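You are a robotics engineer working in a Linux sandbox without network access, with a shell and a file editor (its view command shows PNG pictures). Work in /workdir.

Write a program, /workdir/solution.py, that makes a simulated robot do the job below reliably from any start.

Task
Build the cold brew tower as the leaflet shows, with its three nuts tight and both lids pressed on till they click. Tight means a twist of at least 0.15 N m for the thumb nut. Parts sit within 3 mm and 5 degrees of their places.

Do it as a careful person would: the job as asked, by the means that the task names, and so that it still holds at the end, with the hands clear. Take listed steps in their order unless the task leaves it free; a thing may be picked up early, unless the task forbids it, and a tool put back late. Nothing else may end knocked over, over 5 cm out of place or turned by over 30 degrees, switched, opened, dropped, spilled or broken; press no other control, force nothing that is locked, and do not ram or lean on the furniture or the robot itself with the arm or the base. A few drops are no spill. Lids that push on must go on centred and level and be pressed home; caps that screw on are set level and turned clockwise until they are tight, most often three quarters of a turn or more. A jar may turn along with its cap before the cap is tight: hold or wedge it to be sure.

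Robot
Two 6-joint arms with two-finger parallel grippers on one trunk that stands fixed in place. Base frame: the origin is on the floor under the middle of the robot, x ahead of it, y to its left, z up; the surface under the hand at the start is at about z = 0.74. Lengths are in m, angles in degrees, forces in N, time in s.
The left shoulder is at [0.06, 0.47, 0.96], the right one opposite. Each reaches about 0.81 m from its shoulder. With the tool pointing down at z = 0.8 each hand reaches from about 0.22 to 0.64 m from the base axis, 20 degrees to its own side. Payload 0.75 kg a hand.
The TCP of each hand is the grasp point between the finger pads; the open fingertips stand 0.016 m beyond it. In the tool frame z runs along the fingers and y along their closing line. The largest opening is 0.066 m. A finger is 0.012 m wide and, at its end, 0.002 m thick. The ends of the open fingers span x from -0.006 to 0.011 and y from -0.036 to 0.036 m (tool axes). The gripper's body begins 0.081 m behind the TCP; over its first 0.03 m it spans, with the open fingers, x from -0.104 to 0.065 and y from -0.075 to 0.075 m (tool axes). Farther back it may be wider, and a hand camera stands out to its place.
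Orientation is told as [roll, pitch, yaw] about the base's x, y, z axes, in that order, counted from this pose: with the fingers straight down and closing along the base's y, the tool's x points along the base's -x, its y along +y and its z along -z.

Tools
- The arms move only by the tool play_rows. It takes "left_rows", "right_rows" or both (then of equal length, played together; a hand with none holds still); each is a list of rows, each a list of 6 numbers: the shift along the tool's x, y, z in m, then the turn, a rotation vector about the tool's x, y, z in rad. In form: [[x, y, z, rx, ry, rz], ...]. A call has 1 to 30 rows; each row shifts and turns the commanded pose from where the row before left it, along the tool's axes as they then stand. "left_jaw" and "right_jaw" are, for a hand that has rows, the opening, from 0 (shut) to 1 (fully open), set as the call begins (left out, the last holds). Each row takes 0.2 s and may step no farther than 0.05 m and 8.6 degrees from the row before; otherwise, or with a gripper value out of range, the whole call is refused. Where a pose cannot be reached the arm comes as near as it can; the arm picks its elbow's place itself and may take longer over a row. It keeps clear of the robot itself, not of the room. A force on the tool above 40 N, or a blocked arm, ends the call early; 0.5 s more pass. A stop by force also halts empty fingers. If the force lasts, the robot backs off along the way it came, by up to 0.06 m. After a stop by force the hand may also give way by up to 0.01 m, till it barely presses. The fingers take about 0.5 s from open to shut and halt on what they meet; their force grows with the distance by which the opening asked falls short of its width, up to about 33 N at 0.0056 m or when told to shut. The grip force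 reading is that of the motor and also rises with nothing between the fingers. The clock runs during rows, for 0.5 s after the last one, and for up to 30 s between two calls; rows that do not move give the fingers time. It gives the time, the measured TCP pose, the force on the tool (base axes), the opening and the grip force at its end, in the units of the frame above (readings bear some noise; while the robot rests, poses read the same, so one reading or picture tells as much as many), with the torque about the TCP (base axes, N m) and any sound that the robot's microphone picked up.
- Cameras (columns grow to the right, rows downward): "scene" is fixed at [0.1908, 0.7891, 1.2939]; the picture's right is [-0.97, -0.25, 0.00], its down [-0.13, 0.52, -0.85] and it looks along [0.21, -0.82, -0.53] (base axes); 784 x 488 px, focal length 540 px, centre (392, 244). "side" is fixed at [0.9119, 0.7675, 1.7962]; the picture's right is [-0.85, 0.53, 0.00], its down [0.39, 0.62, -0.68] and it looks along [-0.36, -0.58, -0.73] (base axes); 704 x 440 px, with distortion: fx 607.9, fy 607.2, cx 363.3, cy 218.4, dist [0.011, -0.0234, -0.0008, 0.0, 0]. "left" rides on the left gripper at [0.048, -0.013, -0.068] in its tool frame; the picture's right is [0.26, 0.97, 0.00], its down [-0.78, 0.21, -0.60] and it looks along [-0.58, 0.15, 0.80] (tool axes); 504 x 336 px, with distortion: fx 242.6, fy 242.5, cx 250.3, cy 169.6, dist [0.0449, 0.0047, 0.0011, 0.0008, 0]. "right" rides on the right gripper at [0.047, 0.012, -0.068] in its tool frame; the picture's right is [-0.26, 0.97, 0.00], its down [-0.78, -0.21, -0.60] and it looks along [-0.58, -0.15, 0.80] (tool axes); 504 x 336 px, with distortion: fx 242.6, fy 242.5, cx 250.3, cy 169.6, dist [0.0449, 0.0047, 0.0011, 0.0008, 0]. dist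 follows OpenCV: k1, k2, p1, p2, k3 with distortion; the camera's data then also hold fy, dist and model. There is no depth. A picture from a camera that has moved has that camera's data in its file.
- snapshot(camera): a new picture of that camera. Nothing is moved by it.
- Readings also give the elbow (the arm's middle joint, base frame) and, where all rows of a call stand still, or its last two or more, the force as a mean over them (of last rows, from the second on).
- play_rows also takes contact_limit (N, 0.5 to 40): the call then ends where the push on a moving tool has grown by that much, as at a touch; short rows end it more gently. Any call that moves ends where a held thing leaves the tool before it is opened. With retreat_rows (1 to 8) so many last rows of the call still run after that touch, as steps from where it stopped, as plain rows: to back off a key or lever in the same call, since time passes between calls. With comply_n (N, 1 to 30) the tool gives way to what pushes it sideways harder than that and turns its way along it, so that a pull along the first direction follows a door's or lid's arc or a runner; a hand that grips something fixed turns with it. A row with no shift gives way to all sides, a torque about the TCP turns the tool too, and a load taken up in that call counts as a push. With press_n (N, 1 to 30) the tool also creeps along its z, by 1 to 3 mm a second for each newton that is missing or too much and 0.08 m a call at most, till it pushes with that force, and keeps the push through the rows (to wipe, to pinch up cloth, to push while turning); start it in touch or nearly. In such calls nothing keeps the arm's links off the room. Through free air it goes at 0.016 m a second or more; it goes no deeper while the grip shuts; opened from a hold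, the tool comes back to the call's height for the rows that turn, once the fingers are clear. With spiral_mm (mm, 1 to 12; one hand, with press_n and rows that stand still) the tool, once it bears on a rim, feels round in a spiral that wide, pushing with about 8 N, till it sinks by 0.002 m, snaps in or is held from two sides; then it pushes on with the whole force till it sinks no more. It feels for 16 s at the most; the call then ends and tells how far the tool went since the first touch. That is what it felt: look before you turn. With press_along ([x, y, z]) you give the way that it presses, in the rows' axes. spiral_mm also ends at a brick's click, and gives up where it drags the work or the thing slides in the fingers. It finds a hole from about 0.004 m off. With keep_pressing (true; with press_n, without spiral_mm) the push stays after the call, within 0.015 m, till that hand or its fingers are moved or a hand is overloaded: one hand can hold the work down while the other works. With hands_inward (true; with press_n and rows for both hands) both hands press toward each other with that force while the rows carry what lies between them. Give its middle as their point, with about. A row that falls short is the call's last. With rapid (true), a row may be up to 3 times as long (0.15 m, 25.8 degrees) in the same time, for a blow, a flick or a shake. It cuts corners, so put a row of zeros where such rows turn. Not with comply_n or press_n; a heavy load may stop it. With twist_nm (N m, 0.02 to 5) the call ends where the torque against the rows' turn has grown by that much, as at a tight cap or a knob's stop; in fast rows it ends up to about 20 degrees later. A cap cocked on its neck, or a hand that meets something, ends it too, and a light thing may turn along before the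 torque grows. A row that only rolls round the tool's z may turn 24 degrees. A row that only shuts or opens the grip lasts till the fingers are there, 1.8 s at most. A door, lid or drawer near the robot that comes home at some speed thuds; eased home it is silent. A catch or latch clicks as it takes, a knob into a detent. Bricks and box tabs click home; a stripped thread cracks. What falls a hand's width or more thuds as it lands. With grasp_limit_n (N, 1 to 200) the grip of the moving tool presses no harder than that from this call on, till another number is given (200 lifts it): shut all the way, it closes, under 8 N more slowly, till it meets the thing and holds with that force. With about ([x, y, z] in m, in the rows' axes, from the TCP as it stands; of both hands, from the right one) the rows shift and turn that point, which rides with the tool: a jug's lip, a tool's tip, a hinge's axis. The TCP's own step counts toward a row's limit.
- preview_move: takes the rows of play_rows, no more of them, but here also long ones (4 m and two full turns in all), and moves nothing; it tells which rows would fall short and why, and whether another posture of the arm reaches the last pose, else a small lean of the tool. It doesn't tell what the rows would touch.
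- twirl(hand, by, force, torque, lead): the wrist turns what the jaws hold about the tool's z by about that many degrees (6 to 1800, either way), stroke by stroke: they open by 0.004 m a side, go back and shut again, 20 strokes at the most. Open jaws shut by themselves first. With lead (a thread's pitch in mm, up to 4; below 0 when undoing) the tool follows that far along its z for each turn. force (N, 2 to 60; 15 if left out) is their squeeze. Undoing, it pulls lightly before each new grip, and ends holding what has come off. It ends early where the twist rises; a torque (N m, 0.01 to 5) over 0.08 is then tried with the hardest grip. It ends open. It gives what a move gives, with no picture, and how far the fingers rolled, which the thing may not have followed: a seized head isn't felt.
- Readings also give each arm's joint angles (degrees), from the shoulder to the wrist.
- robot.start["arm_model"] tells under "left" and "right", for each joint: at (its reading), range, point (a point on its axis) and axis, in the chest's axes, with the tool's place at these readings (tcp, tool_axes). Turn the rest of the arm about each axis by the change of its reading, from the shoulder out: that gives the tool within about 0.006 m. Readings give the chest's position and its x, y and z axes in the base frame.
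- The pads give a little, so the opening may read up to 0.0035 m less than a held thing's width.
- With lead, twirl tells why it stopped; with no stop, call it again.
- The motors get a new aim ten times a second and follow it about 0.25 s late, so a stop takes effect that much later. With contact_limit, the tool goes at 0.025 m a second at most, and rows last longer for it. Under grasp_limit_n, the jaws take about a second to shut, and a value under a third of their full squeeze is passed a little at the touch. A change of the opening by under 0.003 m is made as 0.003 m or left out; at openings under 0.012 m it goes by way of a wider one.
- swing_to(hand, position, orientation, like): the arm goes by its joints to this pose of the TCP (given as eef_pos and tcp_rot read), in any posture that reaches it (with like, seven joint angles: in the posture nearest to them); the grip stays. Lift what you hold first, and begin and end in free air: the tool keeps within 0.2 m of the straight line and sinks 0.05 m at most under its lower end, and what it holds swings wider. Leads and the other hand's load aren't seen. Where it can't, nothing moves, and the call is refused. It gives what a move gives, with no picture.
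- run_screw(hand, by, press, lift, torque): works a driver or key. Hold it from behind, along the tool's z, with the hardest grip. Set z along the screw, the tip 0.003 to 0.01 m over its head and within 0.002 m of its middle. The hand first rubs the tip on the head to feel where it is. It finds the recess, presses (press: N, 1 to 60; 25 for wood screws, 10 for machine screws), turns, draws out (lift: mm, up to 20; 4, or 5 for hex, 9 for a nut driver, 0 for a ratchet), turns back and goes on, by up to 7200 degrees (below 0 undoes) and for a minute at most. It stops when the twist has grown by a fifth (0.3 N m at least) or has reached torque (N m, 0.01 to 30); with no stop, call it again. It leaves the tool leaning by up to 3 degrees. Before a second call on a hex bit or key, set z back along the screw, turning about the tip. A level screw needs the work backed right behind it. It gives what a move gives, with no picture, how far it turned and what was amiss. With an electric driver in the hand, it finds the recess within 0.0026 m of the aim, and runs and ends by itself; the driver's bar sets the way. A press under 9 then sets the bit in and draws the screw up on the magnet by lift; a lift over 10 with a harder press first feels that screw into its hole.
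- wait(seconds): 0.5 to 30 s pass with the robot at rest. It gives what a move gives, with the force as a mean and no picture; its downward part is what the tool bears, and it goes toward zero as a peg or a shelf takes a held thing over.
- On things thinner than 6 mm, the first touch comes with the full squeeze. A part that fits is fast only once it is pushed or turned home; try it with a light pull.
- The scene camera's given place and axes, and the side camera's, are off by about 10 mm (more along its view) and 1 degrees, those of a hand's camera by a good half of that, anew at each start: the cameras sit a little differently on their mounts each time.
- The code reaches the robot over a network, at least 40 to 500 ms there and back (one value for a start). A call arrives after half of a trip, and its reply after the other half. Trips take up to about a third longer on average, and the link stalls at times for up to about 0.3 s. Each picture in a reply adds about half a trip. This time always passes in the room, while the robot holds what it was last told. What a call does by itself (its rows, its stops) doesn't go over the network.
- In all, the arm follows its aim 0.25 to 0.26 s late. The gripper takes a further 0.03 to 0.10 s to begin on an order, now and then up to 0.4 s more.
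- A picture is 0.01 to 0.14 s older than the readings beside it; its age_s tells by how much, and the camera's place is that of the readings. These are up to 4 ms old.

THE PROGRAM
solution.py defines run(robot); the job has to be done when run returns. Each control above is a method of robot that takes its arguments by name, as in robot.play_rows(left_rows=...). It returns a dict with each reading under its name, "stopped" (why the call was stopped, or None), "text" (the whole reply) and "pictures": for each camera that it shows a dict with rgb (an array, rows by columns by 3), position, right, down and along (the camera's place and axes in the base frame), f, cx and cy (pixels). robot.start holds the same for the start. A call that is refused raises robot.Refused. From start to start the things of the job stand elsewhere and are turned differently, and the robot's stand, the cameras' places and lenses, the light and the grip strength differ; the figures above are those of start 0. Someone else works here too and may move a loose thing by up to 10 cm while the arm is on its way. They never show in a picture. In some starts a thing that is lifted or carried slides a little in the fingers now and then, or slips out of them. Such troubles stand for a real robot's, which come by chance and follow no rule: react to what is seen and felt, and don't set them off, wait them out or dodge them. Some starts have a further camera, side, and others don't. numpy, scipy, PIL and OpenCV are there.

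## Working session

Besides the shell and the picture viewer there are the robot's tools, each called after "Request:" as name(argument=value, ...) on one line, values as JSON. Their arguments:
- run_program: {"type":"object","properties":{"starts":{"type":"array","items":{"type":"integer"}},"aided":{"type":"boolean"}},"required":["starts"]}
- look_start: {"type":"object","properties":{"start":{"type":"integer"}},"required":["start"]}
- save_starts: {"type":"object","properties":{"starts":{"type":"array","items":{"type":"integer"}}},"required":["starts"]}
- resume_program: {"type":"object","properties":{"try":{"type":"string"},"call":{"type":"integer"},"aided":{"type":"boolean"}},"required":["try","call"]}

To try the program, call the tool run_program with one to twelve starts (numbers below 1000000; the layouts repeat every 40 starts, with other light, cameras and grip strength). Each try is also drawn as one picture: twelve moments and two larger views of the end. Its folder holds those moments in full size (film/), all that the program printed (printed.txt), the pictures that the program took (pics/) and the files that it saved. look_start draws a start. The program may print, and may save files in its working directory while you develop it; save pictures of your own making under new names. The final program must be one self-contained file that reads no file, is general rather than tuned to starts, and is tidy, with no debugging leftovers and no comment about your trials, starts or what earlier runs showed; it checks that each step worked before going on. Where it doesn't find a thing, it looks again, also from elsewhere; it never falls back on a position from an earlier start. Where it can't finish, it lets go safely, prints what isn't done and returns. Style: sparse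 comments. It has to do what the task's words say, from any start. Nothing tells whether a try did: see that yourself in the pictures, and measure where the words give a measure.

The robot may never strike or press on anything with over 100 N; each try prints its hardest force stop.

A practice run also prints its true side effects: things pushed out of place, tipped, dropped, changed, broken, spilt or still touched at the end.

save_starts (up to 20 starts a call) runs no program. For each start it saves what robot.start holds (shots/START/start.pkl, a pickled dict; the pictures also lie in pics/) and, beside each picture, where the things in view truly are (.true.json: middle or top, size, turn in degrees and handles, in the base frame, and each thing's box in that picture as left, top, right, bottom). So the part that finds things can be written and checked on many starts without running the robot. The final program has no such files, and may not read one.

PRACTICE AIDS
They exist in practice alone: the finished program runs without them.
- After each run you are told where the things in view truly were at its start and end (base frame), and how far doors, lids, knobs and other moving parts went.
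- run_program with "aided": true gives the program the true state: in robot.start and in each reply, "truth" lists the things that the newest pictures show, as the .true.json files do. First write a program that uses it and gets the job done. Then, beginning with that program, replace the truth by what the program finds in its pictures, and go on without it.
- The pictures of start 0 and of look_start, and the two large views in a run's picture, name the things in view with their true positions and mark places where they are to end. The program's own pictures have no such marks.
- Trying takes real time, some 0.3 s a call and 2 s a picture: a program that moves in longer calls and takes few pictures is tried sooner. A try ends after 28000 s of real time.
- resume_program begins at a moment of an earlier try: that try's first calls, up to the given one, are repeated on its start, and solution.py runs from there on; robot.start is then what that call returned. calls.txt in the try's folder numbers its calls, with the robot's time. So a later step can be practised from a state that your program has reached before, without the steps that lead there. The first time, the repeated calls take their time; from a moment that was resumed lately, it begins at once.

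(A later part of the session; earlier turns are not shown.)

```bash
cd /workdir; cat src/k_tower.py
```

```text
# ---------------------------------------------------------------- the tower

Step = collections.namedtuple("Step", "name mate place entry")


def step(name, mate, height, entry, where=(0, 0, 0)):
    """A part's foot ends at a height in its mate's frame; they first meet when it is higher by entry. Both in mm."""
    return Step(name, mate, where + height * MM * UP, entry * MM)


LEAFLET = [step("coaster", "base", 16.3, 4), step("beaker", "coaster", 9.3, 3.7), step("brown lid", "beaker", 52, 8),
           *(step("sleeve", "base", 20, 215, post) for post in POSTS), step("shelf", "base", 115, 120),
           step("cup", "shelf", -12.3, 20.3), step("filter", "cup", 23, 41),
           *(step("sleeve", "base", 123, 112, post) for post in POSTS), step("shelf", "base", 218, 17),
           *(step("nut", "base", 231.5, 3.5, post) for post in POSTS),
           step("tank", "shelf", -8, 16), step("pale lid", "tank", 64, 8), step("needle", "pale lid", -58.3, 74.5)]
IN_TOWER = np.array([2 * MM, 2 * MM, 2 * MM, 2 * DEG, 2 * DEG, DEG])
AS_BUILT = np.array([2 * MM, 2 * MM, MM, 0.15 * DEG, 0.15 * DEG, 1.5 * DEG])
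LOOSELY = np.array([MM, MM, 0.5 * MM, 0, 0, 0])
FINGERTIP = np.array([8.5, 0, 16]) * MM
ROD_TIP = turned([(0, 3, 190, 235)], [(2.3, 235)])
NUT_TRAVEL, OVER_NUT, PITCH = 5.5 * MM, 26 * MM, MM
# Twists as read, in N m; the wrist's own friction is about 0.06 of them.
SNUG, TIGHT = 0.15, 0.21
POST_GRIPS = grips(0, 70, 18, 34, 15, range(55, 86, 10)) + grips(0, 190, 18, 34, 15, (70, 80, 90), 0.7)


def touching(arm, tilt, tip):
    """The pose in the tool of a level face that the fingertips touch."""
    return seat_in(arm, Grip(), tilt, tip)


class Builder(Hands):
    """The leaflet's steps."""

    def mate(self, step):
        return [part for part in self.built if part.name == step.mate][-1]

    def target(self, step):
        return self.mate(step).pose @ frame(None, step.place)

    def whole(self):
        base = self.built[0]
        solid = [part.shape.at(carry(inverse(base.seat), part.place)) for part in self.built[1:] if not part.shape.glass]
        return Thing("tower", base.seat, sum(solid, base.shape), self.built)

    def entrance(self, step):
        """A stand-in for what a part meets as it goes in."""
        mate = self.mate(step)
        if step.mate != "base" or step.name == "coaster":
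            return Thing(mate.name, mate.seat, covers=[mate])
        tips = [ROD_TIP.at(post) for post in POSTS if step.name == "shelf" or norm((post - step.place)[:2]) < MM]
        return Thing("rods", mate.seat, sum(tips[1:], tips[0]), [mate])

    def refit_tower(self, views, scale=1):
        """Moves all that is built onto the first arm's views, and each view onto it; tells whether they show it."""
        for view in views:
            view.locate()
        whole, things = self.whole(), self.known()
        others = [view for view in views if view.arm is not views[0].arm]
        undo = remember([*self.built, *views])
        was = whole.seat  #D
        tower = Play(whole, AS_BUILT * [scale, scale, 1, 1, 1, scale], [whole, *self.built])
        plays = [tower, Play(whole, BETWEEN_ARMS, others), *(Play(whole, PER_VIEW, [view]) for view in views)]
        for play, own in zip(plays, ([view for view in views if view not in others], others, *([view] for view in views))):
            seek([play], [whole], own, things)
        found, sought = refine(plays, [whole], views, things)
        say('tower', round(share_of(found, sought), 2), (found / np.maximum(sought, 1))[0], sought[0], (whole.place - was[:3, 3]) * 1000, np.degrees(to_rotvec(whole.seat[:3, :3] @ was[:3, :3].T)), round(np.degrees(lean(whole.seat)), 2), 'arms', plays[1].used[:3] * 2.5); keep('tower', views, [whole], self)  #D
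        if found.sum() < 0.45 * sought.sum():
            undo()
        return found.sum() > 0.45 * sought.sum() - 15

    def confirm_tower(self, views):
        if not (self.refit_tower(views) or self.refit_tower(views, 3)):
            raise Trouble("the tower isn't where it was")

    def find_tower(self):
        base = self.built[0]
        if len(self.built) == 1:
            return self.inspect(base)
        views = []
        for arm in self.arms:
            self.park(arm.partner)
            views += self.watch(arm, base, 1, (45, 60))
        if not any([self.refit_tower(views, scale) for scale in (6, 2, 1)]):
            raise Trouble("the tower isn't where it was")

    def way_to_post(self, arm, grip, poses, post):
        """The mark and the tool's poses of the best way to hold a post while the base goes through some poses."""
        base, start, spaces, options = self.built[0], self.built[0].seat, [], []
        for base.seat in (poses[0], poses[-1]):
            spaces.append(self.space(arm, width=grip.opening, other=len(poses) == 1))
        base.seat = start
        for tilt, swing in itertools.product(grip.tilts, range(-80, 81, 10)):
            places = carry(poses, post[None])[:, 0]
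            tools = frame(turn(2, bearing(places[0] - SHOULDER[arm.hand]) + swing * DEG), places) @ inverse(seat_in(arm, grip, tilt))
            before = tools[0] @ frame(None, -0.04 * UP)
            path = trace(arm.hand, [before, *tools])
            if path is not None:
                ends = (way_down(space, tool, 0.0).mark for space, tool in zip([spaces[0], *spaces], [before, *tools[[0, -1]]]))
                options.append((min(comfort(path), *ends) - abs(swing) / 400, tools))
        return max(options, key=lambda option: option[0], default=(0, None))

    def hold_post(self, arm, grip, tool):
        base = self.built[0]
        tool = inverse(base.seat) @ tool
        arm.jaws(grip.opening)
        self.travel(arm, joints(arm.hand, base.seat @ tool @ frame(None, -0.04 * UP)))
        self.confirm_tower([arm.look()])
        arm.way_out = -0.05 * UP
        arm.line(base.seat @ tool, 0.05)
        arm.settle(base.seat @ tool, 1.2 * MM, 2)
        arm.jaws(0, grip.force)
        say('post', arm.hand, arm.width * 1000)  #D
        if abs(arm.width - grip.width) > 4 * MM:
            raise Trouble("the post wasn't caught")

    def leave_post(self, arm, grip):
        arm.jaws(grip.opening)
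        self.back_out(arm)

    def stand(self):
        """Slides the base to where both arms reach over it, with a rod towards each shoulder."""
        base, lead = self.built[0], np.array([8 * MM, 8 * MM, 9 * DEG])
        for attempt in range(6):
            self.inspect(base)
            spots = [spot for spot in self.free_spots(0.088, self.built)
                     if self.room_at(np.linspace(base.place, spot, 12)[2:], self.built).min() > 0.08] + [base.place]
            spot = min(spots, key=lambda spot: np.abs(spot[:2] - [0.335, -0.02]).sum())
            yaw = wrap(bearing(base.seat[:, 0]), 120 * DEG)
            base.seat = frame(turn(2, yaw), base.place)
            miss = np.r_[(spot - base.place)[:2], -yaw]
            say('stand', base.place * 1000, round(np.degrees(yaw), 1), 'to', spot * 1000)  #D
            if (np.abs(miss) < [0.011, 0.011, 8 * DEG] * np.array(max(1, attempt / 2))).all():
                return
            *beyond, angle = np.clip(miss, -lead, lead) * min(attempt, 0.8)
            self.slide(frame(turn(2, angle), [*spot[:2] + beyond, base.place[2]]))
        raise Trouble("the base doesn't go where it is wanted")

    def slide(self, target):
        """Draws the base along by a rod in each hand, or with one hand if the other can't reach."""
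        base, grip = self.built[0], grips(0, 58, 6, 26, 200, range(45, 76, 10))[0]
        poses = np.concatenate([[base.seat], blend(base.seat, target, 24)])
        plans = {arm: self.way_to_post(arm, grip, poses, post) for arm, post in zip(self.arms, POSTS[1:])}
        say('slide', [round(p[0], 2) for p in plans.values()])  #D
        plans = {arm: tools for arm, (mark, tools) in plans.items() if mark > 0.25}
        if not plans:
            raise Trouble("the base is out of reach")
        self.park(next(iter(plans)).partner)
        for arm, tools in plans.items():
            self.hold_post(arm, grip, base.seat @ inverse(poses[0]) @ tools[0])
        next(iter(plans)).send(*(arm.orders(trace(arm.hand, tools[1:], arm.q)) for arm, tools in plans.items()))
        base.seat = target
        for arm in plans:
            self.leave_post(arm, grip)

    def vantage(self, arm, step, shun):
        """Two postures from which the other arm best sees how this arm's load lies against the tower."""
        load, things = arm.load, self.known()
        near = abs(self.astray_by(load, step)[1] - step.entry) < 0.025
        parts, size = (load, self.entrance(step) if near else self.whole()), 5 + (load.name == "shelf")

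        def gain(view):
            plays = [Play(load, np.repeat([3 * MM, 3 * DEG], 3)), Play(load, BETWEEN_ARMS, [view])]
            slopes = np.vstack([edge_points(part, view, things)[3] @ np.hstack([play.effect(part, view) for play in plays])
                                for part in parts])
            both = 0.2 * slopes.T @ slopes + np.diag(np.repeat([0, 1], 6))
            return (both[:6, :6] - both[:6, 6:] @ np.linalg.solve(both[6:, 6:], both[6:, :6]))[:size, :size]

        arm.partner.open_wide()
        return self.viewpoints(arm.partner, load.place - 0.03 * UP * (not near), 2, (50, 65, 78, 90),
                               (0.15, 0.19, 0.24, 0.3), gain, shun)

    def gauge(self, arm, step, postures=()):
        """Measures the load against the tower, from other postures if need be; gives those that served."""
        shun = []
        for _ in range(3):
            postures = postures or self.vantage(arm, step, shun)
            others = self.views_from(arm.partner, postures)
            if self.relate(arm, step, arm.look(), others):
                return postures
            shun, postures = shun + postures, []
        raise Trouble(f"the {arm.load.name} and the tower can't be made out")

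    def relate(self, arm, step, own, others):
        """Puts the tower where this arm's load would meet it, by views of both; tells whether they show them."""
        load, views, things = arm.load, [own, *others], self.known()
        plays = self.regard(arm, own, others)
        whole, entrance, undo = self.whole(), self.entrance(step), remember(self.built)
        was, foot = whole.seat, load.seat  #D
        tower, local = Play(whole, AS_BUILT * [1.3, 1.3, 2, 1, 1, 1], [whole, entrance, *self.built]), Play(entrance, LOOSELY)
        seek([tower], [whole], others or views, things)
        for play in plays[2:]:
            seek([play], [load, whole], play.members, things, [0.6])
        seek([local], [entrance], views, things, [0.7])
        found, sought = refine([*plays, tower, local], [load, entrance, whole], views, things, [1, 1, 0.3])
        say('gauge', *(f'{f.sum():.0f}/{s.sum():.0f}' for f, s in zip(found, sought)), (found[2] / np.maximum(sought[2], 1)), 'tower', (whole.place - was[:3, 3]) * 1000, np.degrees(to_rotvec(whole.seat[:3, :3] @ was[:3, :3].T)), 'local', local.used[:3], 'foot', (inverse(foot) @ load.seat)[:3, 3] * 1000); keep('gauge', views, [load, self.mate(step)], self)  #D
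        if not plays or share_of(found[2], sought[2]) < 0.4:
            undo()
            return False
        miss = entrance.place - self.mate(step).place
        for part in self.built:
            part.seat = shifted(part.seat, miss)
        return True

    def astray_by(self, part, step):
        """How far a part is beside and above its place, and how much it leans."""
        off = inverse(self.target(step)) @ part.pose
        return norm(off[:2, 3]), off[2, 3], lean(off)

    def snapped(self):
        return any("snap" in arm.heard for arm in self.arms)

    def bring(self, arm, step):
        """Holds the load just over where it enters its mate."""
        load = arm.load
        for _ in range(3):
            way = self.way_in(arm, self.target(step))
            say('bring', round(way.mark, 2), None if way.path is None else np.degrees(way.path[[0, -1]]).round().tolist())  #D
            if way.mark < 0.08:
                break
            self.travel(arm, way.path[0])
            arm.ahead, planned = way.path, way.mark
            if self.astray_by(load, step)[1] > step.entry + 0.035:
                self.gauge(arm, step)
            else:
                self.regard(arm, arm.look())
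            way = self.way_in(arm, self.target(step), way.tool)
            if way.mark > max(0.05, min(0.5 * planned, 0.25)):
                self.make_room(arm, way.path)
                arm.line(shifted(way.tool, max(self.astray_by(load, step)[1], step.entry + 0.012) * UP))
                arm.line(shifted(way.tool, (step.entry + 0.012) * UP))
                return
        raise Awkward(f"no way to bring the {load.name} in")

    def insert(self, arm, step):
        """Feels the held part into its mate; whenever it stands on the rim, it is measured afresh and aimed a little aside."""
        load, watcher, postures = arm.load, arm.partner, []
        shallow, deep = np.maximum(step.entry - np.array([0.007, 0.012]), -1.5 * MM)
        inside = max(step.entry - 4.5 * MM, step.entry / 2)
        self.bring(arm, step)
        for attempt in range(16):
            postures = self.gauge(arm, step, postures if attempt % 3 else [])
            holes = carry(load.seat, POSTS * (load.name == "shelf"))
            way = self.way_in(arm, self.target(step), arm.pose)
            say('off', (load.place - self.target(step)[:3, 3]) * 1000, round(np.degrees(apart(arm.pose, way.tool)[1]), 1), round(way.mark, 2))  #D
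            if way.mark < 0.02 or apart(arm.pose, way.tool)[1] > 8 * DEG:
                self.get_clear(arm)
                self.bring(arm, step)
                postures = []
                continue
            if self.make_room(arm, way.path):
                postures = []
            target, stray = self.target(step), np.clip(0.25 * (attempt - 2), 0, 1.2)
            aside = frame(turn(2, 0.6 * stray * np.sin(1.9 * attempt) * DEG), stray * MM * heading(2.4 * attempt))
            tool = target @ aside @ inverse(target) @ way.tool
            if apart(arm.pose, tool)[1] > 2 * DEG:
                arm.line(shifted(tool, (step.entry + 0.008) * UP), 0.04)
            arm.settle(shifted(tool, (step.entry + 0.004) * UP), 0.5 * MM, 6, holes)
            was = load.place - self.target(step)[:3, 3]  #D
            arm.line(shifted(tool, shallow * UP), 0.025)
            if deep < shallow and self.astray_by(load, step)[1] < inside + 1.2 * MM:
                arm.line(shifted(tool, deep * UP), 0.025)
            say('probed', was * 1000, (load.place - self.target(step)[:3, 3] - step.entry * UP) * 1000, arm.force)  #D
            if self.astray_by(load, step)[1] < inside + 2 * MM:
                self.gauge(arm, step, sorted(postures, key=lambda q: np.abs(q - watcher.q).max()))
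            beside, above, slant = self.astray_by(load, step)
            say('in?', np.array([beside * 1000, (above - step.entry) * 1000, np.degrees(slant)]))  #D
< truncated lines 271-377 >
...       self.search(part)
        coaster = next((part for part in self.loose("coaster") if not part.holder and self.in_tower(part.place)), None)
        if not coaster:
            side = max(self.pushes(step), key=lambda push: push[0] + 0.3 * (push[1] is self.right))[2]
            beside = Step("coaster", "base", 0.048 * side + 0.022 * UP, 0)
            arm = self.fetch("coaster", self.target(beside))
            coaster = arm.load
            self.bring(arm, beside)
            self.gauge(arm, beside)
            tool = aligned(arm.pose, coaster, self.target(beside))
            arm.settle(shifted(tool, 0.005 * UP), MM, 3, PAD)
            arm.line(tool, 0.025)
            self.let_go(arm)
        off = carry(inverse(self.target(step)), coaster.place)
        _, arm, _, start, end = max(self.pushes(step), key=lambda push: (
            round(push[2] @ off, 6), push[0] + 0.3 * (push[1] is self.right and push[0] > 0.25)))
        self.push(arm, start, end)
        if not self.sits(arm, coaster, step):
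            raise Trouble("the coaster isn't in its place")
        self.built.append(coaster)

    def press(self, step):
        """Presses a lid home with the fingertips, harder and harder till it snaps."""
        lid, ways = self.built[-1], []
        top = frame(None, lid.shape.height * UP)
        for arm, tilt in itertools.product(self.arms, np.radians([0, 9, 11, 13, 20, 30, 45, 60])):
            space = self.space(arm, [lid], width=0.022, other=False)
            way = best_way(space, lid.pose @ top, touching(arm, tilt, FINGERTIP), self.rise_over((lid.pose @ top)[:3, 3]))
            ways.append((min(way.mark, 0.5) + 0.5 * np.cos(tilt) + 0.05 * way.mark, way, arm))
        _, way, arm = max(ways, key=lambda entry: entry[0])
        say('press', arm.hand, round(way.mark, 2), round(np.degrees(lean(way.tool @ frame(DOWN)))))  #D
        if way.mark < 0.05:
            raise Trouble(f"no way to press the {lid.name}")
        tool = inverse(lid.pose) @ way.tool
        self.park(arm.partner)
        arm.jaws(0.022)
        self.travel(arm, way.path[0])
        self.confirm_tower([arm.look()])
        tool = lid.pose @ tool
        arm.line(shifted(tool, (arm.pose[2, 3] - tool[2, 3]) * UP))
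        arm.line(shifted(tool, 0.008 * UP))
        arm.settle(shifted(tool, 0.005 * UP), 0.8 * MM, 4)
        for force in range(3, 37, 3):
            arm.bear(shifted(tool, -MM * UP), FINGERTIP + arm.fingers, force)
            say('force', force, (carry(arm.pose, FINGERTIP) - carry(tool, FINGERTIP)) * 1000, arm.force, arm.heard)  #D
            if self.snapped() or norm(arm.force) > 34:
                break
        arm.line(shifted(tool, 0.01 * UP), 0.03)
        self.get_clear(arm)

    def close(self, step):
        self.add(step)
        try:
            if not self.snapped():
                self.press(step)
        finally:
            lid = self.built.pop()
        if not self.snapped():
            raise Trouble(f"the {lid.name} doesn't snap on")
        self.built.append(lid)

    def draw_to_middle(self, lid):
        """Tells whether the beaker stands in the middle; if it doesn't, draws it there by its lid."""
        base, coaster, beaker = self.built
        views = self.watch(self.nearest_arm(lid.place), lid, 2, (30, 45, 60))
        self.confirm_tower(views)
        lid.seat = shifted(beaker.seat, LEAFLET[2].place)
        seen = likeness(lid, views, self.things, STANDING) > 0.55
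        off = (lid.place - beaker.place) * [1, 1, 0] * seen
        beaker.seat = shifted(beaker.seat, off)
        lid.seat, middle = shifted(beaker.seat, LEAFLET[2].place), (base.place + coaster.place) / 2
        off = (lid.place - middle) * [1, 1, 0]
        say('MIDDLE', seen, off * 1000, (lid.place - base.place) * 1000); keep('middle', views, [lid], self)  #D
        if not seen or norm(off) < 1.5 * MM:
            return seen
        mark, grip, way, arm = self.best_plan(lid, shifted(lid.pose, -off))
        say('middle plan', arm.hand, round(mark, 2), grip and grip.aside)  #D
        if mark > 0.15:
            was = lid.seat
            try:
                self.grasp(arm, lid, grip, way, views)
                arm.settle(shifted(arm.pose, 0.5 * MM * UP - off), 0.4 * MM, 4, PAD)
                beaker.seat = shifted(beaker.seat, -off)
            finally:
                if arm.load:
                    self.let_go(arm)
                lid.seat = was
        return False

    def centre(self):
        """Closing the beaker may shove it to the coaster's rim."""
        lid = self.built.pop()
        try:
            any(self.draw_to_middle(lid) for _ in range(3))
        finally:
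            lid.seat, lid.astray = self.target(LEAFLET[2]), False
            self.built.append(lid)

    def swing_round(self, arm, tool, axis, way, space, most):
        """The joints' path as far as the tool can go round an upright axis, one way or the other."""
        path, back = [joints(arm.hand, tool, arm.q if arm.load else None)], shifted(tool, -axis)
        while path[0] is not None and 5 * len(path) <= most:
            q = joints(arm.hand, shifted(frame(turn(2, way * 5 * DEG * len(path))) @ back, axis), path[-1])
            if q is None or comfort(q[None]) < 0.4 or len(path) % 3 == 0 and space.clearance(q) < 0.008:
                break
            path.append(q)
        return path

    def start_thread(self, arm, nut):
        """Turns a nut that was just set on; gives the way back."""
        space = self.space(arm, self.built, load=False)
        tool = shifted(aligned(arm.pose, nut, frame(None, nut.place)), -1.5 * MM * UP)
        path = self.swing_round(arm, tool, nut.place, -1, space, 45)
        say('start thread', 5 * len(path) - 5)  #D
        arm.follow(path, 0.12)
        return path[::-1]

    def stroke_for(self, arm, nut):
        """The worth of an arm's best stroke on a nut, and its tool's poses, as seen from the nut."""
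        options, space = [(0, None)], self.space(arm, self.built, width=0.04, other=False)
        for tilt in np.radians([0, 4, 8, 12, 16, 22, 30, 40]):
            tool = frame(turn(2, bearing(nut.place - SHOULDER[arm.hand]))) @ inverse(seat_in(arm, GRIPS["nut"][0], tilt))
            back, on = (5 * len(self.swing_round(arm, shifted(tool, nut.place), nut.place, way, space, 105)) - 10 for way in (1, -1))
            angles = np.radians(np.arange(back, -on - 1, -5))
            stroke = frame(turn(2, angles), np.outer(angles - back * DEG, UP) * PITCH / (2 * np.pi)) @ tool
            if min(back, on) >= 0 and len(stroke) >= 8 and way_down(space, shifted(stroke[len(stroke) // 2], nut.place), OVER_NUT).mark > 0.15:
                options.append(((back + on) / (1 + 2 * tilt), stroke))
        return max(options, key=lambda option: option[0])

    def plan_screwing(self, nut):
        """The arm that turns a nut and its stroke, and the grip and pose with which the other holds another post."""
        base, plans = self.built[0], []
        posts = [post for post in POSTS if norm((carry(base.seat, post) - nut.place)[:2]) > 0.02]
        for arm in self.arms:
            worth, stroke = self.stroke_for(arm, nut)
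            arm.ahead = trace(arm.hand, shifted(stroke[::3], nut.place)) if worth else []
            for grip, post in itertools.product(POST_GRIPS, posts) if worth else ():
                mark, tools = self.way_to_post(arm.partner, grip, base.seat[None], post)
                if mark > 0.12:
                    plans.append((worth * min(0.3 + mark, 1) * grip.worth, arm, stroke, grip, tools[0]))
                    say('  hold', arm.hand, round(worth), 5 * len(stroke), round(grip.height, 2), round(mark, 2)) if not REC else 0  #D
            arm.ahead = []
        if not plans:
            raise Trouble("no way to turn the nut and hold the tower")
        return max(plans, key=lambda plan: plan[0])[1:]

    def keep_track(self, nut, view, slack):
        """Measures a nut on its rod; the tower is taken to have moved only as far as the slack doesn't explain."""
        was = nut.seat
        if fit(nut, [view], self.things, np.repeat([2 * MM, 0], 3))[0] < 0.4:
            nut.seat = was
            raise Trouble("the nut can't be made out")
        aside = (nut.place - was[:3, 3]) * [1, 1, 0]
        say('nut seen', aside * 1000)  #D
        nut.seat = shifted(nut.seat, -aside)
        for part in self.built:
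            part.seat = shifted(part.seat, aside * max(0, 1 - slack / (norm(aside) + 1e-9)))

    def wind_back(self, arm, nut, stroke, index):
        here = np.argmin([apart(arm.pose, pose)[1] for pose in stroke])
        arm.follow(trace(arm.hand, shifted(stroke[spaced(here, index, 1).round().astype(int)], nut.place), arm.q))

    def grip_nut(self, arm, nut, stroke, index, slack):
        self.wind_back(arm, nut, stroke, index)
        self.keep_track(nut, arm.look(), slack)
        arm.settle(shifted(stroke[index], nut.place), 1.2 * MM, 1, PAD)
        arm.jaws(0)
        if abs(arm.width - GRIPS["nut"][0].width) > 4 * MM:
            raise Trouble("the nut wasn't caught")

    def spin(self, arm, nut, stroke):
        """One long stroke; tells whether the nut resisted. The wrist springs back from a stop, which leaves the nut loose."""
        self.grip_nut(arm, nut, stroke, 0, 2 * MM)
        try:
            arm.follow(trace(arm.hand, shifted(stroke, nut.place - 0.5 * MM * UP), arm.q), rest=0, twist_nm=0.09)
            resisted = arm.twist > SNUG
        except Halted as halt:
            if "torque" not in str(halt) and "left the tool" not in str(halt):
                raise
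            resisted = True
        say('turn', round(np.degrees(apart(arm.pose, stroke[0])[1])), 'of', 5 * len(stroke) - 5, int(resisted), 'h', round((nut.place[2] - self.built[0].place[2]) * 1000, 1), 'tz', round(arm.twist, 3), round(arm.width * 1000, 1), arm.force, arm.heard)  #D
        arm.jaws(0.04)
        return resisted

    def tighten(self, arm, nut, stroke):
        """Small turns with a fresh grip, till the fingers slide; gives the greatest twist that the nut stood."""
        middle, felt = len(stroke) // 2, [0.0]
        self.grip_nut(arm, nut, stroke, middle, 0.0)
        with contextlib.suppress(Halted):
            for angle in np.radians(range(4, 29, 4)):
                arm.line(shifted(frame(turn(2, -angle)) @ stroke[middle], nut.place), 0.04, rest=0)
                felt.append(arm.twist)
                if felt[-1] > 0.36 or max(felt) > max(felt[-1] + 0.02, 0.19):
                    break
        say('tighten', np.round(np.array(felt[1:]) * 100), round(arm.width * 1000, 1), 'h', round((nut.place[2] - self.built[0].place[2]) * 1000, 1), arm.heard)  #D
        arm.jaws(0.04)
        return max(felt)

    def screw(self, step):
        """Turns a nut down in strokes, while the other hand holds a post, till it stands twist after twist."""
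        nut, firm = self.built[-1], 0
        for arm in self.arms:
            self.park(arm)
        arm, stroke, grip, hold = self.plan_screwing(nut)
        helper, middle = arm.partner, len(stroke) // 2
        say('screw', arm.hand, round(np.degrees(lean(stroke[0] @ frame(DOWN)))), 5 * len(stroke), 'hold', grip.height)  #D
        self.hold_post(helper, grip, hold)
        arm.jaws(0.04)
        self.travel(arm, joints(arm.hand, shifted(stroke[middle], nut.place + OVER_NUT * UP)))
        self.keep_track(nut, arm.look(), 0.0)
        arm.line(shifted(stroke[middle], nut.place), 0.04)
        resisted = False
        for _ in range(16 + 9 * 72 // len(stroke)):
            if resisted:
                twist = self.tighten(arm, nut, stroke)
                firm, resisted = firm + (twist > TIGHT) + 0.5 * (twist > TIGHT + 0.06), twist > SNUG
            else:
                firm, resisted = 0, self.spin(arm, nut, stroke)
            if firm >= 3:
                break
        self.wind_back(arm, nut, stroke, middle)
        self.get_clear(arm)
        self.leave_post(helper, grip)
        self.find_tower()
        if not self.sits(arm, nut, step._replace(place=step.place - NUT_TRAVEL * UP), 2 * MM) or firm < 3:
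            raise Trouble("the nut doesn't get tight")

    def recover(self, keep=False):
        """Frees the hands, and empties them unless they may keep what they hold."""
        self.unseen = []
        for arm in self.arms:
            arm.ahead, arm.bias = [], np.zeros(6)
            if not arm.load and arm.width < 0.03:
                arm.jaws(arm.width + 0.016)
        empty = [arm for arm in self.arms if not arm.load]
        for arm in 2 * empty:
            self.back_out(arm)
            if self.space(arm).clearance(arm.q) < 0.012:
                self.get_clear(arm)
            with contextlib.suppress(Trouble):
                self.park(arm)
        for arm in self.arms:
            if arm.load:
                self.get_clear(arm)
        for arm in empty:
            self.park(arm)
        for arm in self.arms:
            if arm.load and not keep:
                self.set_down(arm)

    def persist(self, action, *arguments):
        """Does something, and after a mishap sets things right and does it again."""
        trouble = None
        for attempt in range(8):
            try:
                if attempt:
                    self.recover(attempt % 3 and not isinstance(trouble, Awkward))
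                    if self.built:
                        self.find_tower()
                return action(*arguments)
            except Exception as error:
                say('TROUBLE', repr(error) if isinstance(error, Trouble) else _tb.format_exc())  #D
                print(f"Mishap: {error}")
                trouble = error
        raise Trouble(trouble)

    def carry_out(self, step):
        for arm in self.arms:
            arm.heard = ""
        self.persist({"coaster": self.lay_coaster, "brown lid": self.close, "pale lid": self.close}.get(step.name, self.add), step)
        if step.name == "brown lid":
            self.persist(self.centre)
        if step.name == "nut":
            self.persist(self.screw, step)

    def finish(self):
        for _ in range(3):
            try:
                self.recover()
                for arm in self.arms:
                    self.park(arm)
                return
            except Exception as error:
                print(f"While clearing the hands: {error}")


def run(robot):
    builder, steps = Builder(robot), list(LEAFLET)
    try:
        builder.wake()
        builder.persist(builder.calibrate)
        builder.persist(builder.prepare)
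        while steps:
            checkpoint(builder, str(len(LEAFLET) - len(steps))); say('=====', steps[0].name)  #D
            builder.carry_out(steps[0])
            print(f"Done: {steps.pop(0).name}")
        print("The tower is built.")
    except Exception as error:
        print(f"Stopped: {error}. Not done: {', '.join(step.name for step in steps)}.")
    builder.finish()
```

```bash
cd /workdir; sed -n 268,380p src/k_tower.py
```

```text
                self.gauge(arm, step, sorted(postures, key=lambda q: np.abs(q - watcher.q).max()))
            beside, above, slant = self.astray_by(load, step)
            say('in?', np.array([beside * 1000, (above - step.entry) * 1000, np.degrees(slant)]))  #D
            highest = above + min(load.shape.radius, 0.055) * max(slant - DEG, 0)
            if beside < 4 * MM and highest < inside + 0.85 * MM * (attempt > 0 and beside < 2.3 * MM) or self.snapped():
                return
            arm.line(shifted(tool, (step.entry + 0.01) * UP), 0.04)
        raise Awkward(f"the {step.name} doesn't go in")

    def lower(self, arm, step):
        """Lowers the load in stages, and eases it where it sticks."""
        load = arm.load
        for _ in range(4):
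            _, goal, _, short = self.way_in(arm, self.target(step), arm.pose)
            say('short', short) if short else 0  #D
            for height in spaced(max(self.astray_by(load, step)[1], short - MM), short - 1.5 * MM, 0.04)[1:]:
                arm.line(shifted(goal, height * UP), 0.04)
                say('lower', round(height * 1000), (load.place - self.target(step)[:3, 3] - height * UP) * 1000, arm.force)  #D
                if self.astray_by(load, step)[1] > height + 7 * MM:
                    break
            if self.astray_by(load, step)[1] < 6 * MM + self.slide_for(load, self.target(step)) or self.snapped():
                return
            arm.line(shifted(arm.pose, 3 * MM * UP), 0.025)
            self.gauge(arm, step)
        raise Trouble(f"the {step.name} sticks on its way down")

    def hangs(self, part, step, views):
        """Looks for a part all along its way in, and leaning on its mate's rim; tells whether it is there."""
        poses, guesses = [frame(None, height * UP) for height in spaced(0.006, step.entry + 0.006, 0.009)], []
        for slant, side in itertools.product(np.radians([8, 16, 24]), np.radians(range(0, 360, 40))) if step.mate != "base" else ():
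            poses.append(frame(from_rotvec(slant * heading(side)), slant * part.shape.radius * UP))
        for pose in poses:
            part.seat = self.target(step) @ pose
            fit(part, views, self.things, 1.8 * IN_TOWER)
            guesses.append((likeness(part, views, self.things, 0.7 * IN_TOWER), part.seat))
        score, seat = max(guesses, key=lambda guess: guess[0])
        part.seat = seat if score > 0.82 else self.target(step)
        say('hangs', round(score, 2), (seat[:3, 3] - self.target(step)[:3, 3]) * 1000, np.degrees(lean(seat)), np.sort([g[0] for g in guesses])[::-1][:8])  #D
        return score > 0.82

    def sits(self, arm, part, step, play=3 * MM):
        """Looks whether a part that was let go is in its place."""
        slants, views = (20, 40, 55) if part.name == "filter" else (45, 60, 75), []
        part.seat, part.astray = self.target(step), False
        for watcher, count in ((arm.partner, 1), (arm, 1), (arm, 2)):
            views += self.watch(watcher, part, count, slants)
            if watcher is arm:
                self.confirm_tower(views)
                part.seat = self.target(step)
                score = likeness(part, views, self.things, IN_TOWER)
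                beside, above, slant = self.astray_by(part, step)
                off = inverse(self.target(step)) @ part.pose; say('CHECK', part.name, round(score, 2), off[:3, 3] * 1000, np.degrees(off[:2, 2])); keep('check', views, [part, self.mate(step)], self)  #D
                if score > 0.55 and beside < (3.3 if step.name == "coaster" else 4.5) * MM and above < play and slant < 3 * DEG:
                    shift = (part.place - self.target(step)[:3, 3]) * [1, 1, 0]
                    part.seat = shifted(self.target(step), shift * min(1, 1.5 * MM / (beside + 1e-9)))
                    return True
        if self.snapped():
            part.seat = self.target(step)
            return True
        part.astray = score < 0.55 and not self.hangs(part, step, views)
        return False

    def placed(self, step):
        """The part of a step, if it already sits in its place."""
        for part in self.loose(step.name):
            if not part.holder and self.astray_by(part, step)[0] < 0.012 and self.sits(self.nearest_arm(part.place), part, step):
                return part

    def add(self, step):
        part = self.placed(step)
        if not part:
            arm = self.fetch(step.name, self.target(step))
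            part = arm.load
            self.insert(arm, step)
            self.lower(arm, step)
            self.let_go(arm, self.start_thread(arm, part) if step.name == "nut" else ())
            if not self.sits(arm, part, step):
                raise Trouble(f"the {part.name} isn't in its place")
        self.built.append(part)

    def pushes(self, step):
        """The ways to push the coaster home between two rods: mark, arm, direction from the base, first and last pose."""
        base = self.built[0]
        for arm, tilt, gap in itertools.product(self.arms, np.radians([45, 52]), np.radians([60, 180, 300])):
            seat = touching(arm, tilt, np.array([-2, 0, 16]) * MM) @ frame(None, [0.025, 0, -0.014])
            end = frame(turn(2, gap + np.pi), step.place) @ inverse(seat)
            start, space = shifted(end, 0.063 * heading(gap)), self.space(arm, self.loose("coaster"), width=0.016, other=False)
            mark = min(way_down(space, base.pose @ end, 0).mark, way_down(space, base.pose @ start, 0.07).mark)
            yield mark, arm, heading(gap), start, end

    def push(self, arm, start, end):
        base = self.built[0]
        self.park(arm.partner)
        arm.jaws(0.016)
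        self.travel(arm, joints(arm.hand, shifted(base.pose @ start, 0.05 * UP)))
        self.confirm_tower([arm.look()])
        arm.line(base.pose @ start)
        arm.settle(base.pose @ start, 0.8 * MM, 3)
        arm.way_out = (inverse(end) @ start)[:3, 3]
        arm.line(base.pose @ end, 0.025)
        self.back_out(arm)
        arm.line(shifted(arm.pose, 0.05 * UP))

    def lay_coaster(self, step):
        """The open hand doesn't pass between the rods, so the coaster is set on the plate and pushed into its recess."""
        if not any(part.holder or self.in_tower(part.place) for part in self.loose("coaster")):
            self.stand()
        for part in self.loose("coaster"):
            if part.astray:
                self.search(part)
        coaster = next((part for part in self.loose("coaster") if not part.holder and self.in_tower(part.place)), None)
        if not coaster:
            side = max(self.pushes(step), key=lambda push: push[0] + 0.3 * (push[1] is self.right))[2]
```

```bash
cd /workdir; cat src/j_hands.py
```

```text
# ---------------------------------------------------------------- handling parts

STANDING = np.array([2.5 * MM, 2.5 * MM, 1.5 * MM, 0, 0, 3 * DEG])
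LEANING = np.array([0, 0, 0, 2 * DEG, 2 * DEG, 0])
BETWEEN_ARMS = np.repeat([2.5 * MM, 0.35 * DEG], 3)
PER_VIEW = np.repeat([1.2 * MM, 0.2 * DEG], 3)
SLIDES = [(0, 1), (0, 2.5), (12 * DEG, 1.5), (-12 * DEG, 1.5), (26 * DEG, 1.5), (-26 * DEG, 1.5), (0, 5)]


def surface(thing):
    return thing.outside[::1 + len(thing.shape.skin) // 30]


def share_of(found, sought):
    return found.sum() / max(sought.sum(), 1)


def at_rest(thing):
    return STANDING + LEANING * (thing.name == "needle" or lean(thing.pose) > DEG)


class Hands(Bench):
    """Looking closely, taking parts up and setting them down."""

    def viewpoints(self, arm, centre, count, slants, distances, gain, shun=()):
        """One or two postures whose views together leave least doubt; gain gives a view's information matrix."""
        space, pool = self.space(arm), []
        for azimuth, slant, distance in itertools.product(range(0, 360, 15), slants, distances):
            q = joints(arm.hand, sighting(arm, centre, azimuth * DEG, slant * DEG, distance, low=self.rng.uniform(12, 21) * DEG))
            fresh = q is not None and all(np.abs(q - other).max() > 14 * DEG for other in shun)
            if fresh and comfort(q[None]) > 0.3 and space.clearance(q, False) > 0.022:
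                pool.append((q, gain(arm.glimpse(q))))
        if not pool:
            return []
        postures, gains = map(np.array, zip(*pool))
        picks = np.array(list(itertools.combinations(range(len(pool)), min(count, len(pool)))))
        doubt = np.trace(np.linalg.inv(gains[picks].sum(1) + np.eye(gains.shape[1])), axis1=1, axis2=2) + 0.03
        effort = np.abs(postures[picks] - arm.q).max(2).mean(1) + np.ptp(postures[picks], axis=1).max(1)

        @functools.cache
        def reachable(index):
            try:
                return bool(space.route(postures[index], PARKED[arm.hand], False))
            except NoWay:
                return False

        order = np.argsort(doubt * (1 + 0.1 * effort) * self.rng.uniform(1, 1.1, len(picks)))
        say('viewpoints', len(pool), 'doubt', round(doubt[order[0]], 3), 'best', round(doubt.min(), 3)) if gains.shape[1] > 3 else 0  #D
        return next((list(postures[pick]) for pick in picks[order] if all(map(reachable, pick))), [])

    def views_from(self, arm, postures):
        views = []
        for q in sorted(postures, key=lambda q: np.abs(q - arm.q).max()):
            with contextlib.suppress(NoWay):
                if np.abs(q - arm.q).max() > 1.5 * DEG:
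                    self.travel(arm, q)
                else:
                    arm.wait(0.8)
                views.append(arm.look())
        return views

    def watch(self, arm, thing, count, slants):
        """Views that tell where a thing is."""
        probes, others = surface(thing), set(self.known()) - {thing}

        def gain(view):
            ray = probes.mean(0) - view.eye
            return in_sight(view, probes, others).mean() ** 2 * (np.eye(3) - np.outer(unit(ray), unit(ray))) / (ray @ ray)

        arm.open_wide()
        distances = 0.11 + thing.shape.height / 2 + thing.shape.radius + np.array([0.02, 0.06, 0.12, 0.2])
        return self.views_from(arm, self.viewpoints(arm, probes.mean(0), count, slants, distances, gain))

    def nearest_arm(self, place):
        return min(self.arms, key=lambda arm: norm(place - SHOULDER[arm.hand]))

    def in_tower(self, place):
        return norm(place[:2] - self.built[0].place[:2]) < 0.09

    def inspect(self, thing):
        """Close views of a loose part, which is searched for if it has moved."""
        for enough in (0.7, 0.62, 0.55):
            if thing.astray:
                self.search(thing)
            arm = self.nearest_arm(thing.place)
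            self.park(arm.partner)
            steep = thing.fallen or not (thing.shape.glass or self.in_tower(thing.place))
            if not self.in_tower(thing.place):
                self.unseen = [(*thing.place[:2], 0, 0.1, 0, thing.top - 0.015)]
            views = self.watch(arm, thing, 2, (25, 40, 55) if steep else (45, 60, 70))
            self.unseen, was = [], thing.seat
            score = likeness(thing, views, self.things, at_rest(thing))
            say('inspect', thing.name, round(score, 2), (thing.place - was[:3, 3]) * 1000, thing.place * 1000); keep('inspect', views, [thing], self)  #D
            if score > enough:
                return views
            thing.seat, thing.astray = was, True
        raise Trouble(f"the {thing.name} can't be made out")

    def rise_over(self, place):
        """How far a part has to be lifted from a place to be clear of what is round it."""
        if not self.in_tower(place):
            return 0.07
        return max(part.top for part in self.built) + 0.014 - place[2]

    def slide_for(self, thing, target):
        """How far a part may be left to go by itself: a shelf far down the rods, or the needle onto its side."""
        return 0.036 * (thing.name == "shelf" and self.rise_over(target[:3, 3]) > 0.1 or thing.name == "needle" and lean(target) > 1)

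    def plan(self, arm, thing, target):
        """The grip with which an arm best takes a part and brings it to a target: mark, grip and way down to the part."""
        best, shelf = (0.0, None, None), thing.name == "shelf"
        bottom = thing.outside[:, 2].min()
        floor = bottom - (0.01 if bottom > self.built[0].place[2] + 0.011 else 2 * MM * thing.fallen)
        pad = PAD + 3 * MM * UP * (thing.fallen and not thing.shape.glass)
        for grip in grips_for(thing):
            here = self.space(arm, [thing], width=self.opening(thing, grip), other=False)
            there = self.space(arm, [thing], width=min(grip.opening, grip.width + 7 * MM), other=False)
            for tilt, spin in itertools.product(grip.tilts, range(0, 120, 5 if shelf else 120)):
                seat = seat_in(arm, grip, tilt, pad) @ frame(turn(2, spin * DEG))
                put = best_way(there, target, seat, self.rise_over(target[:3, 3]), shelf, self.slide_for(thing, target))
                worth = put.mark * grip.worth
                if worth > best[0]:
                    take = best_way(here, thing.pose, seat, self.rise_over(thing.place), shelf)
                    mark = min(worth, 0.8 * take.mark + 0.2 * worth, 1.25 * take.mark)
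                    if mark > best[0] and lowest(arm, take.tool, self.opening(thing, grip)) > floor:
                        best = mark, grip, take
        return best

    def opening(self, thing, grip):
        return min(grip.opening, grip.width + (9 if self.in_tower(thing.place) else 12 if thing.fallen else 30) * MM)

    def reach_for(self, arm, thing, seat, views):
        """Puts the open fingers round a part, after a last look from just above it; tells whether they got down."""
        rise = thing.top - carry(thing.pose @ inverse(seat), PAD)[2] + 0.02
        arm.line(shifted(thing.pose @ inverse(seat), rise * UP))
        view, was = arm.look(), thing.seat
        share, count = fit(thing, [view], self.things, at_rest(thing))
        score = likeness(thing, [view, *views], self.things, 0.5 * at_rest(thing))
        say('last look', round(share, 2), count, round(score, 2), (thing.place - was[:3, 3]) * 1000); keep('last', [view], [thing], self)  #D
        if share < (0.2 if thing.shape.glass else 0.35) or score < 0.5:
            thing.seat = was
            raise Trouble(f"the {thing.name} has moved")
        goal = thing.pose @ inverse(seat)
        arm.settle(shifted(goal, (rise - 0.009) * UP), 0.7 * MM, 4, PAD)
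        arm.line(goal, 0.04)
        for _ in range(3):
            miss = carry(arm.pose, PAD) - carry(goal, PAD)
            say('reach', miss * 1000, arm.force)  #D
            blocked = arm.force[2] > 9 - 2.5 * (miss[2] > 1.2 * MM)
            if blocked or norm(miss * [1, 1, 0.7]) < 1.2 * MM:
                break
            arm.settle(goal, 0.0, 1)
        return not blocked

    def grasp(self, arm, thing, grip, way, views):
        seat, opening = inverse(way.tool) @ thing.pose, self.opening(thing, grip)
        self.park(arm.partner)
        arm.jaws(opening)
        self.travel(arm, way.path[0])
        caught = self.reach_for(arm, thing, seat, views) or self.reach_for(arm, thing, seat, [])
        if caught:
            arm.jaws(0, grip.force)
            say('grip', round(arm.width * 1000, 1), (carry(arm.pose, PAD) - carry(thing.pose @ inverse(seat), PAD)) * 1000)  #D
            caught = max(grip.width - 4.5 * MM, 0.7 * MM) < arm.width < grip.width + 2.5 * MM
        if not caught:
            arm.snags.append(arm.pose)
            arm.jaws(opening)
            raise Trouble(f"the {thing.name} wasn't caught")
        if thing.name == "shelf" and thing.home is None:
            thing.home = thing.place
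        thing.seat = inverse(arm.pose) @ thing.pose
        thing.seat[1, 3] = (thing.seat[1, 3] + seat[1, 3]) / 2
        thing.holder, arm.load, arm.grip = arm, thing, grip

    def take(self, arm, thing, grip, way, views):
        self.grasp(arm, thing, grip, way, views)
        arm.line(shifted(arm.pose, self.rise_over(thing.place) * UP), 0.06)
        self.regard(arm, arm.look())

    def regard(self, arm, own, others=()):
        """Measures how a part sits in the hand and moves the other arm's views onto it; gives the plays used, if it succeeds."""
        load, views, fits = arm.load, [own, *others], []
        undo, usual = remember([load, *others]), 0.5 if load.shape.glass else 0.85
        pitch_shows = bool(others) or load.shape.radius > 0.01
        was = load.seat  #D
        for pitch, scale in (slide for slide in SLIDES if pitch_shows or not slide[0]):
            load.seat = frame(turn(1, pitch), PAD) @ shifted(load.seat, -PAD)
            plays = [Play(load, scale * in_hand(load) * [1, 1, 1, 1, pitch_shows, 1]), Play(load, BETWEEN_ARMS, others)]
            seek(plays[:1], [load], [own], self.things)
            if others:
                seek([Play(load, in_hand(load) * [0, 0, 0, 0.7, 1.6, 0.7]), plays[1]], [load], others, self.things)
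                seek(plays[:1], [load], [own], self.things, [0.3 / scale])
            for view in others:
                plays.append(Play(load, PER_VIEW, [view]))
                seek(plays[-1:], [load], [view], self.things, [0.8])
            found, sought = refine(plays, [load], views, self.things)
            marks = (found[0] / usual + 5) / (sought[0] + 5)
            cost = 0.004 * sum(norm(play.used) ** 2 for play in plays) + 0.02 * scale + 0.15 * abs(pitch)
            fits.append((marks.mean() - cost, marks.min(), plays, remember([load, *others])))
            undo()
            if marks.min() > 0.85:
                break
        _, worst, plays, redo = max(fits, key=lambda entry: entry[0])
        if worst > 0.55:
            redo()
        d = inverse(was) @ load.seat; say('in hand', len(fits), np.array([f[0] for f in fits]), round(worst, 2), sought[0], 'pad', (carry(inverse(d), carry(inverse(was), PAD)) - carry(inverse(was), PAD)) * -1000, 'foot', d[:3, 3] * 1000, np.degrees(to_rotvec(load.seat[:3, :3] @ was[:3, :3].T)), round(arm.width * 1000, 1), 'arms', plays[1].used[:3] * 2.5); others or keep('hand', views, [load], self)  #D
        return plays if worst > 0.55 else []

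    def way_in(self, arm, target, tool=None):
        """The way down that brings the load to a target: the best one, or the one near a pose of the tool."""
        load, rise, slide = arm.load, self.rise_over(target[:3, 3]), self.slide_for(arm.load, target)
        space = self.space(arm, width=min(arm.grip.opening, arm.width + 7 * MM), load=False, other=False)
        if tool is None:
            return best_way(space, target, load.seat, rise, load.name == "shelf", slide)
        return way_down(space, aligned(tool, load, target), rise, slide)

    def let_go(self, arm, back=()):
        """Opens the fingers a little and draws them straight up and off the part."""
        load, pose = arm.load, arm.load.pose
        arm.unload(pose)
        arm.jaws(min(arm.grip.opening, arm.width + 9 * MM))
        if len(back):
            arm.follow(back)
        arm.line(shifted(arm.pose, 0.012 * UP), 0.04)
        clear = max(load.top, load.place[2] + self.rise_over(load.place) - 0.014) + 0.028
        arm.line(shifted(arm.pose, max(clear - arm.pose[2, 3], 0.01) * UP))
        arm.ahead = []

    def places_for(self, thing, radius):
        """Free places where a part may be set down, some way apart, the nearest first."""
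        spots, places = self.free_spots(radius + 0.02, [thing]), []
        if thing.home is not None and self.room_at(thing.home[None], [thing])[0] > radius:
            places.append(thing.home)
        for spot in spots[np.argsort(norm(spots - thing.place))]:
            if all(norm(spot - place) > 0.03 for place in places):
                places.append(spot)
        return places[:16]

    def rests_for(self, thing):
        """The poses in which a part may be stood on the table, and those in which it may be laid on it."""
        shape, upright = thing.shape, turn(2, bearing(thing.pose[:, 0]))
        return ([frame(upright, place) for place in self.places_for(thing, shape.radius) if thing.name != "needle"],
                [shifted(lying(thing.name, bearing(SHOULDER[self.nearest_arm(place).hand] - place)), place)
                 for place in self.places_for(thing, max(shape.radius, shape.height / 2)) if thing.name in FALLEN])

    def set_down(self, arm, wished=()):
        load = arm.load
        turns = range(0, 120, 10 if load.name == "shelf" else 120)
        for least, rest in (pair for rests in (wished, *self.rests_for(load)) for pair in itertools.product((0.6, 0.2), rests)):
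            way = max((self.way_in(arm, rest @ frame(turn(2, angle * DEG))) for angle in turns), key=lambda way: way.mark)
            if way.mark > least:
                target = way.tool @ load.seat
                self.travel(arm, way.path[0])
                arm.ahead = way.path
                others = self.watch(arm.partner, load, 1, (60, 75))
                self.regard(arm, arm.look(), others)
                way = self.way_in(arm, target, way.tool)
            if way.mark > least:
                self.make_room(arm, way.path)
                arm.line(shifted(way.tool, (way.short + 0.008) * UP))
                arm.line(shifted(way.tool, (way.short - 1.5 * MM) * UP), 0.025)
                self.let_go(arm)
                load.seat = frame(target[:3, :3], [*load.place[:2], target[2, 3]])
                say('set down', load.name, load.place * 1000, round(np.degrees(lean(target))))  #D
                return
        raise Trouble(f"no place to set the {load.name} down")

    def best_plan(self, thing, target):
        return max(((*self.plan(arm, thing, target), arm) for arm in self.arms), key=lambda plan: plan[0])

    def relay(self, thing, target, views):
        """Moves a part to a pose from which it can be brought to its target."""
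        was, options = thing.seat, []
        for rests in self.rests_for(thing):
            for rest in rests[:6 if thing.fallen else None]:
                if sum(option[0] > 0.4 for option in options) > 1:
                    break
                thing.seat = rest
                onward, thing.seat = self.best_plan(thing, target)[0], was
                if onward > 0.25:
                    mark, *plan = self.best_plan(thing, rest)
                    options.append((min(mark, onward), rest, plan))
        mark, rest, plan = max(options, key=lambda option: option[0], default=(0, None, None))
        say('relay', thing.name, mark, mark and (rest[:3, 3], lean(rest) / DEG))  #D
        if mark < 0.15:
            raise Trouble(f"no grip for the {thing.name}")
        grip, way, arm = plan
        self.take(arm, thing, grip, way, views)
        self.set_down(arm, [rest])

    def loose(self, name):
        return [thing for thing in self.things if thing.name == name and thing not in self.built]

    def fetch(self, name, target):
        """Takes a loose part up so that it can be brought to a target; gives the arm that holds it."""
        for thing in self.loose(name):
            if thing.holder:
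                return thing.holder
        for _ in range(3):
            if not self.loose(name):
                self.take_stock(target[:3, 3], 2.0, 18)
            loose = self.loose(name)
            for thing in sorted(loose, key=lambda thing: norm(thing.place - target[:3, 3]) - thing.astray):
                views = self.inspect(thing)
                mark, grip, way, arm = self.best_plan(thing, target)
                say('plan', name, arm.hand, round(mark, 2), grip and (round(grip.aside, 4), round(np.degrees(lean(way.tool @ frame(DOWN)))), round(grip.height, 4), np.degrees(way.path[-1]).round()))  #D
                if mark > 0.25:
                    self.take(arm, thing, grip, way, views)
                    return arm
            if loose:
                self.relay(thing, target, views)
        raise Trouble(f"no {name} can be had")

    def back_out(self, arm):
        """Leaves a place that was entered from the side."""
        if arm.way_out is not None:
            goal, arm.way_out = arm.pose @ frame(None, arm.way_out), None
            arm.line(goal, 0.05)

    def get_clear(self, arm):
        """Draws an arm up out of a tight place, as far as it must or can."""
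        pose, path, space = arm.pose, [arm.q], Space(arm, [], self.leaflet)
        low, room = arm.load.place if arm.load else pose[:3, 3] - 0.016 * UP, min(space.clearance(arm.q), 0.012)
        for height in np.arange(0.005, self.rise_over(low) if self.in_tower(low) else 0.86 - pose[2, 3], 0.005):
            q = joints(arm.hand, shifted(pose, height * UP), path[-1])
            if q is None or leeway(q) < min(leeway(path[0]), 0) - DEG or space.clearance(q) < room - 2 * MM:
                break
            path.append(q)
        if len(path) > 1:
            arm.follow(path[1:], 0.05)
```

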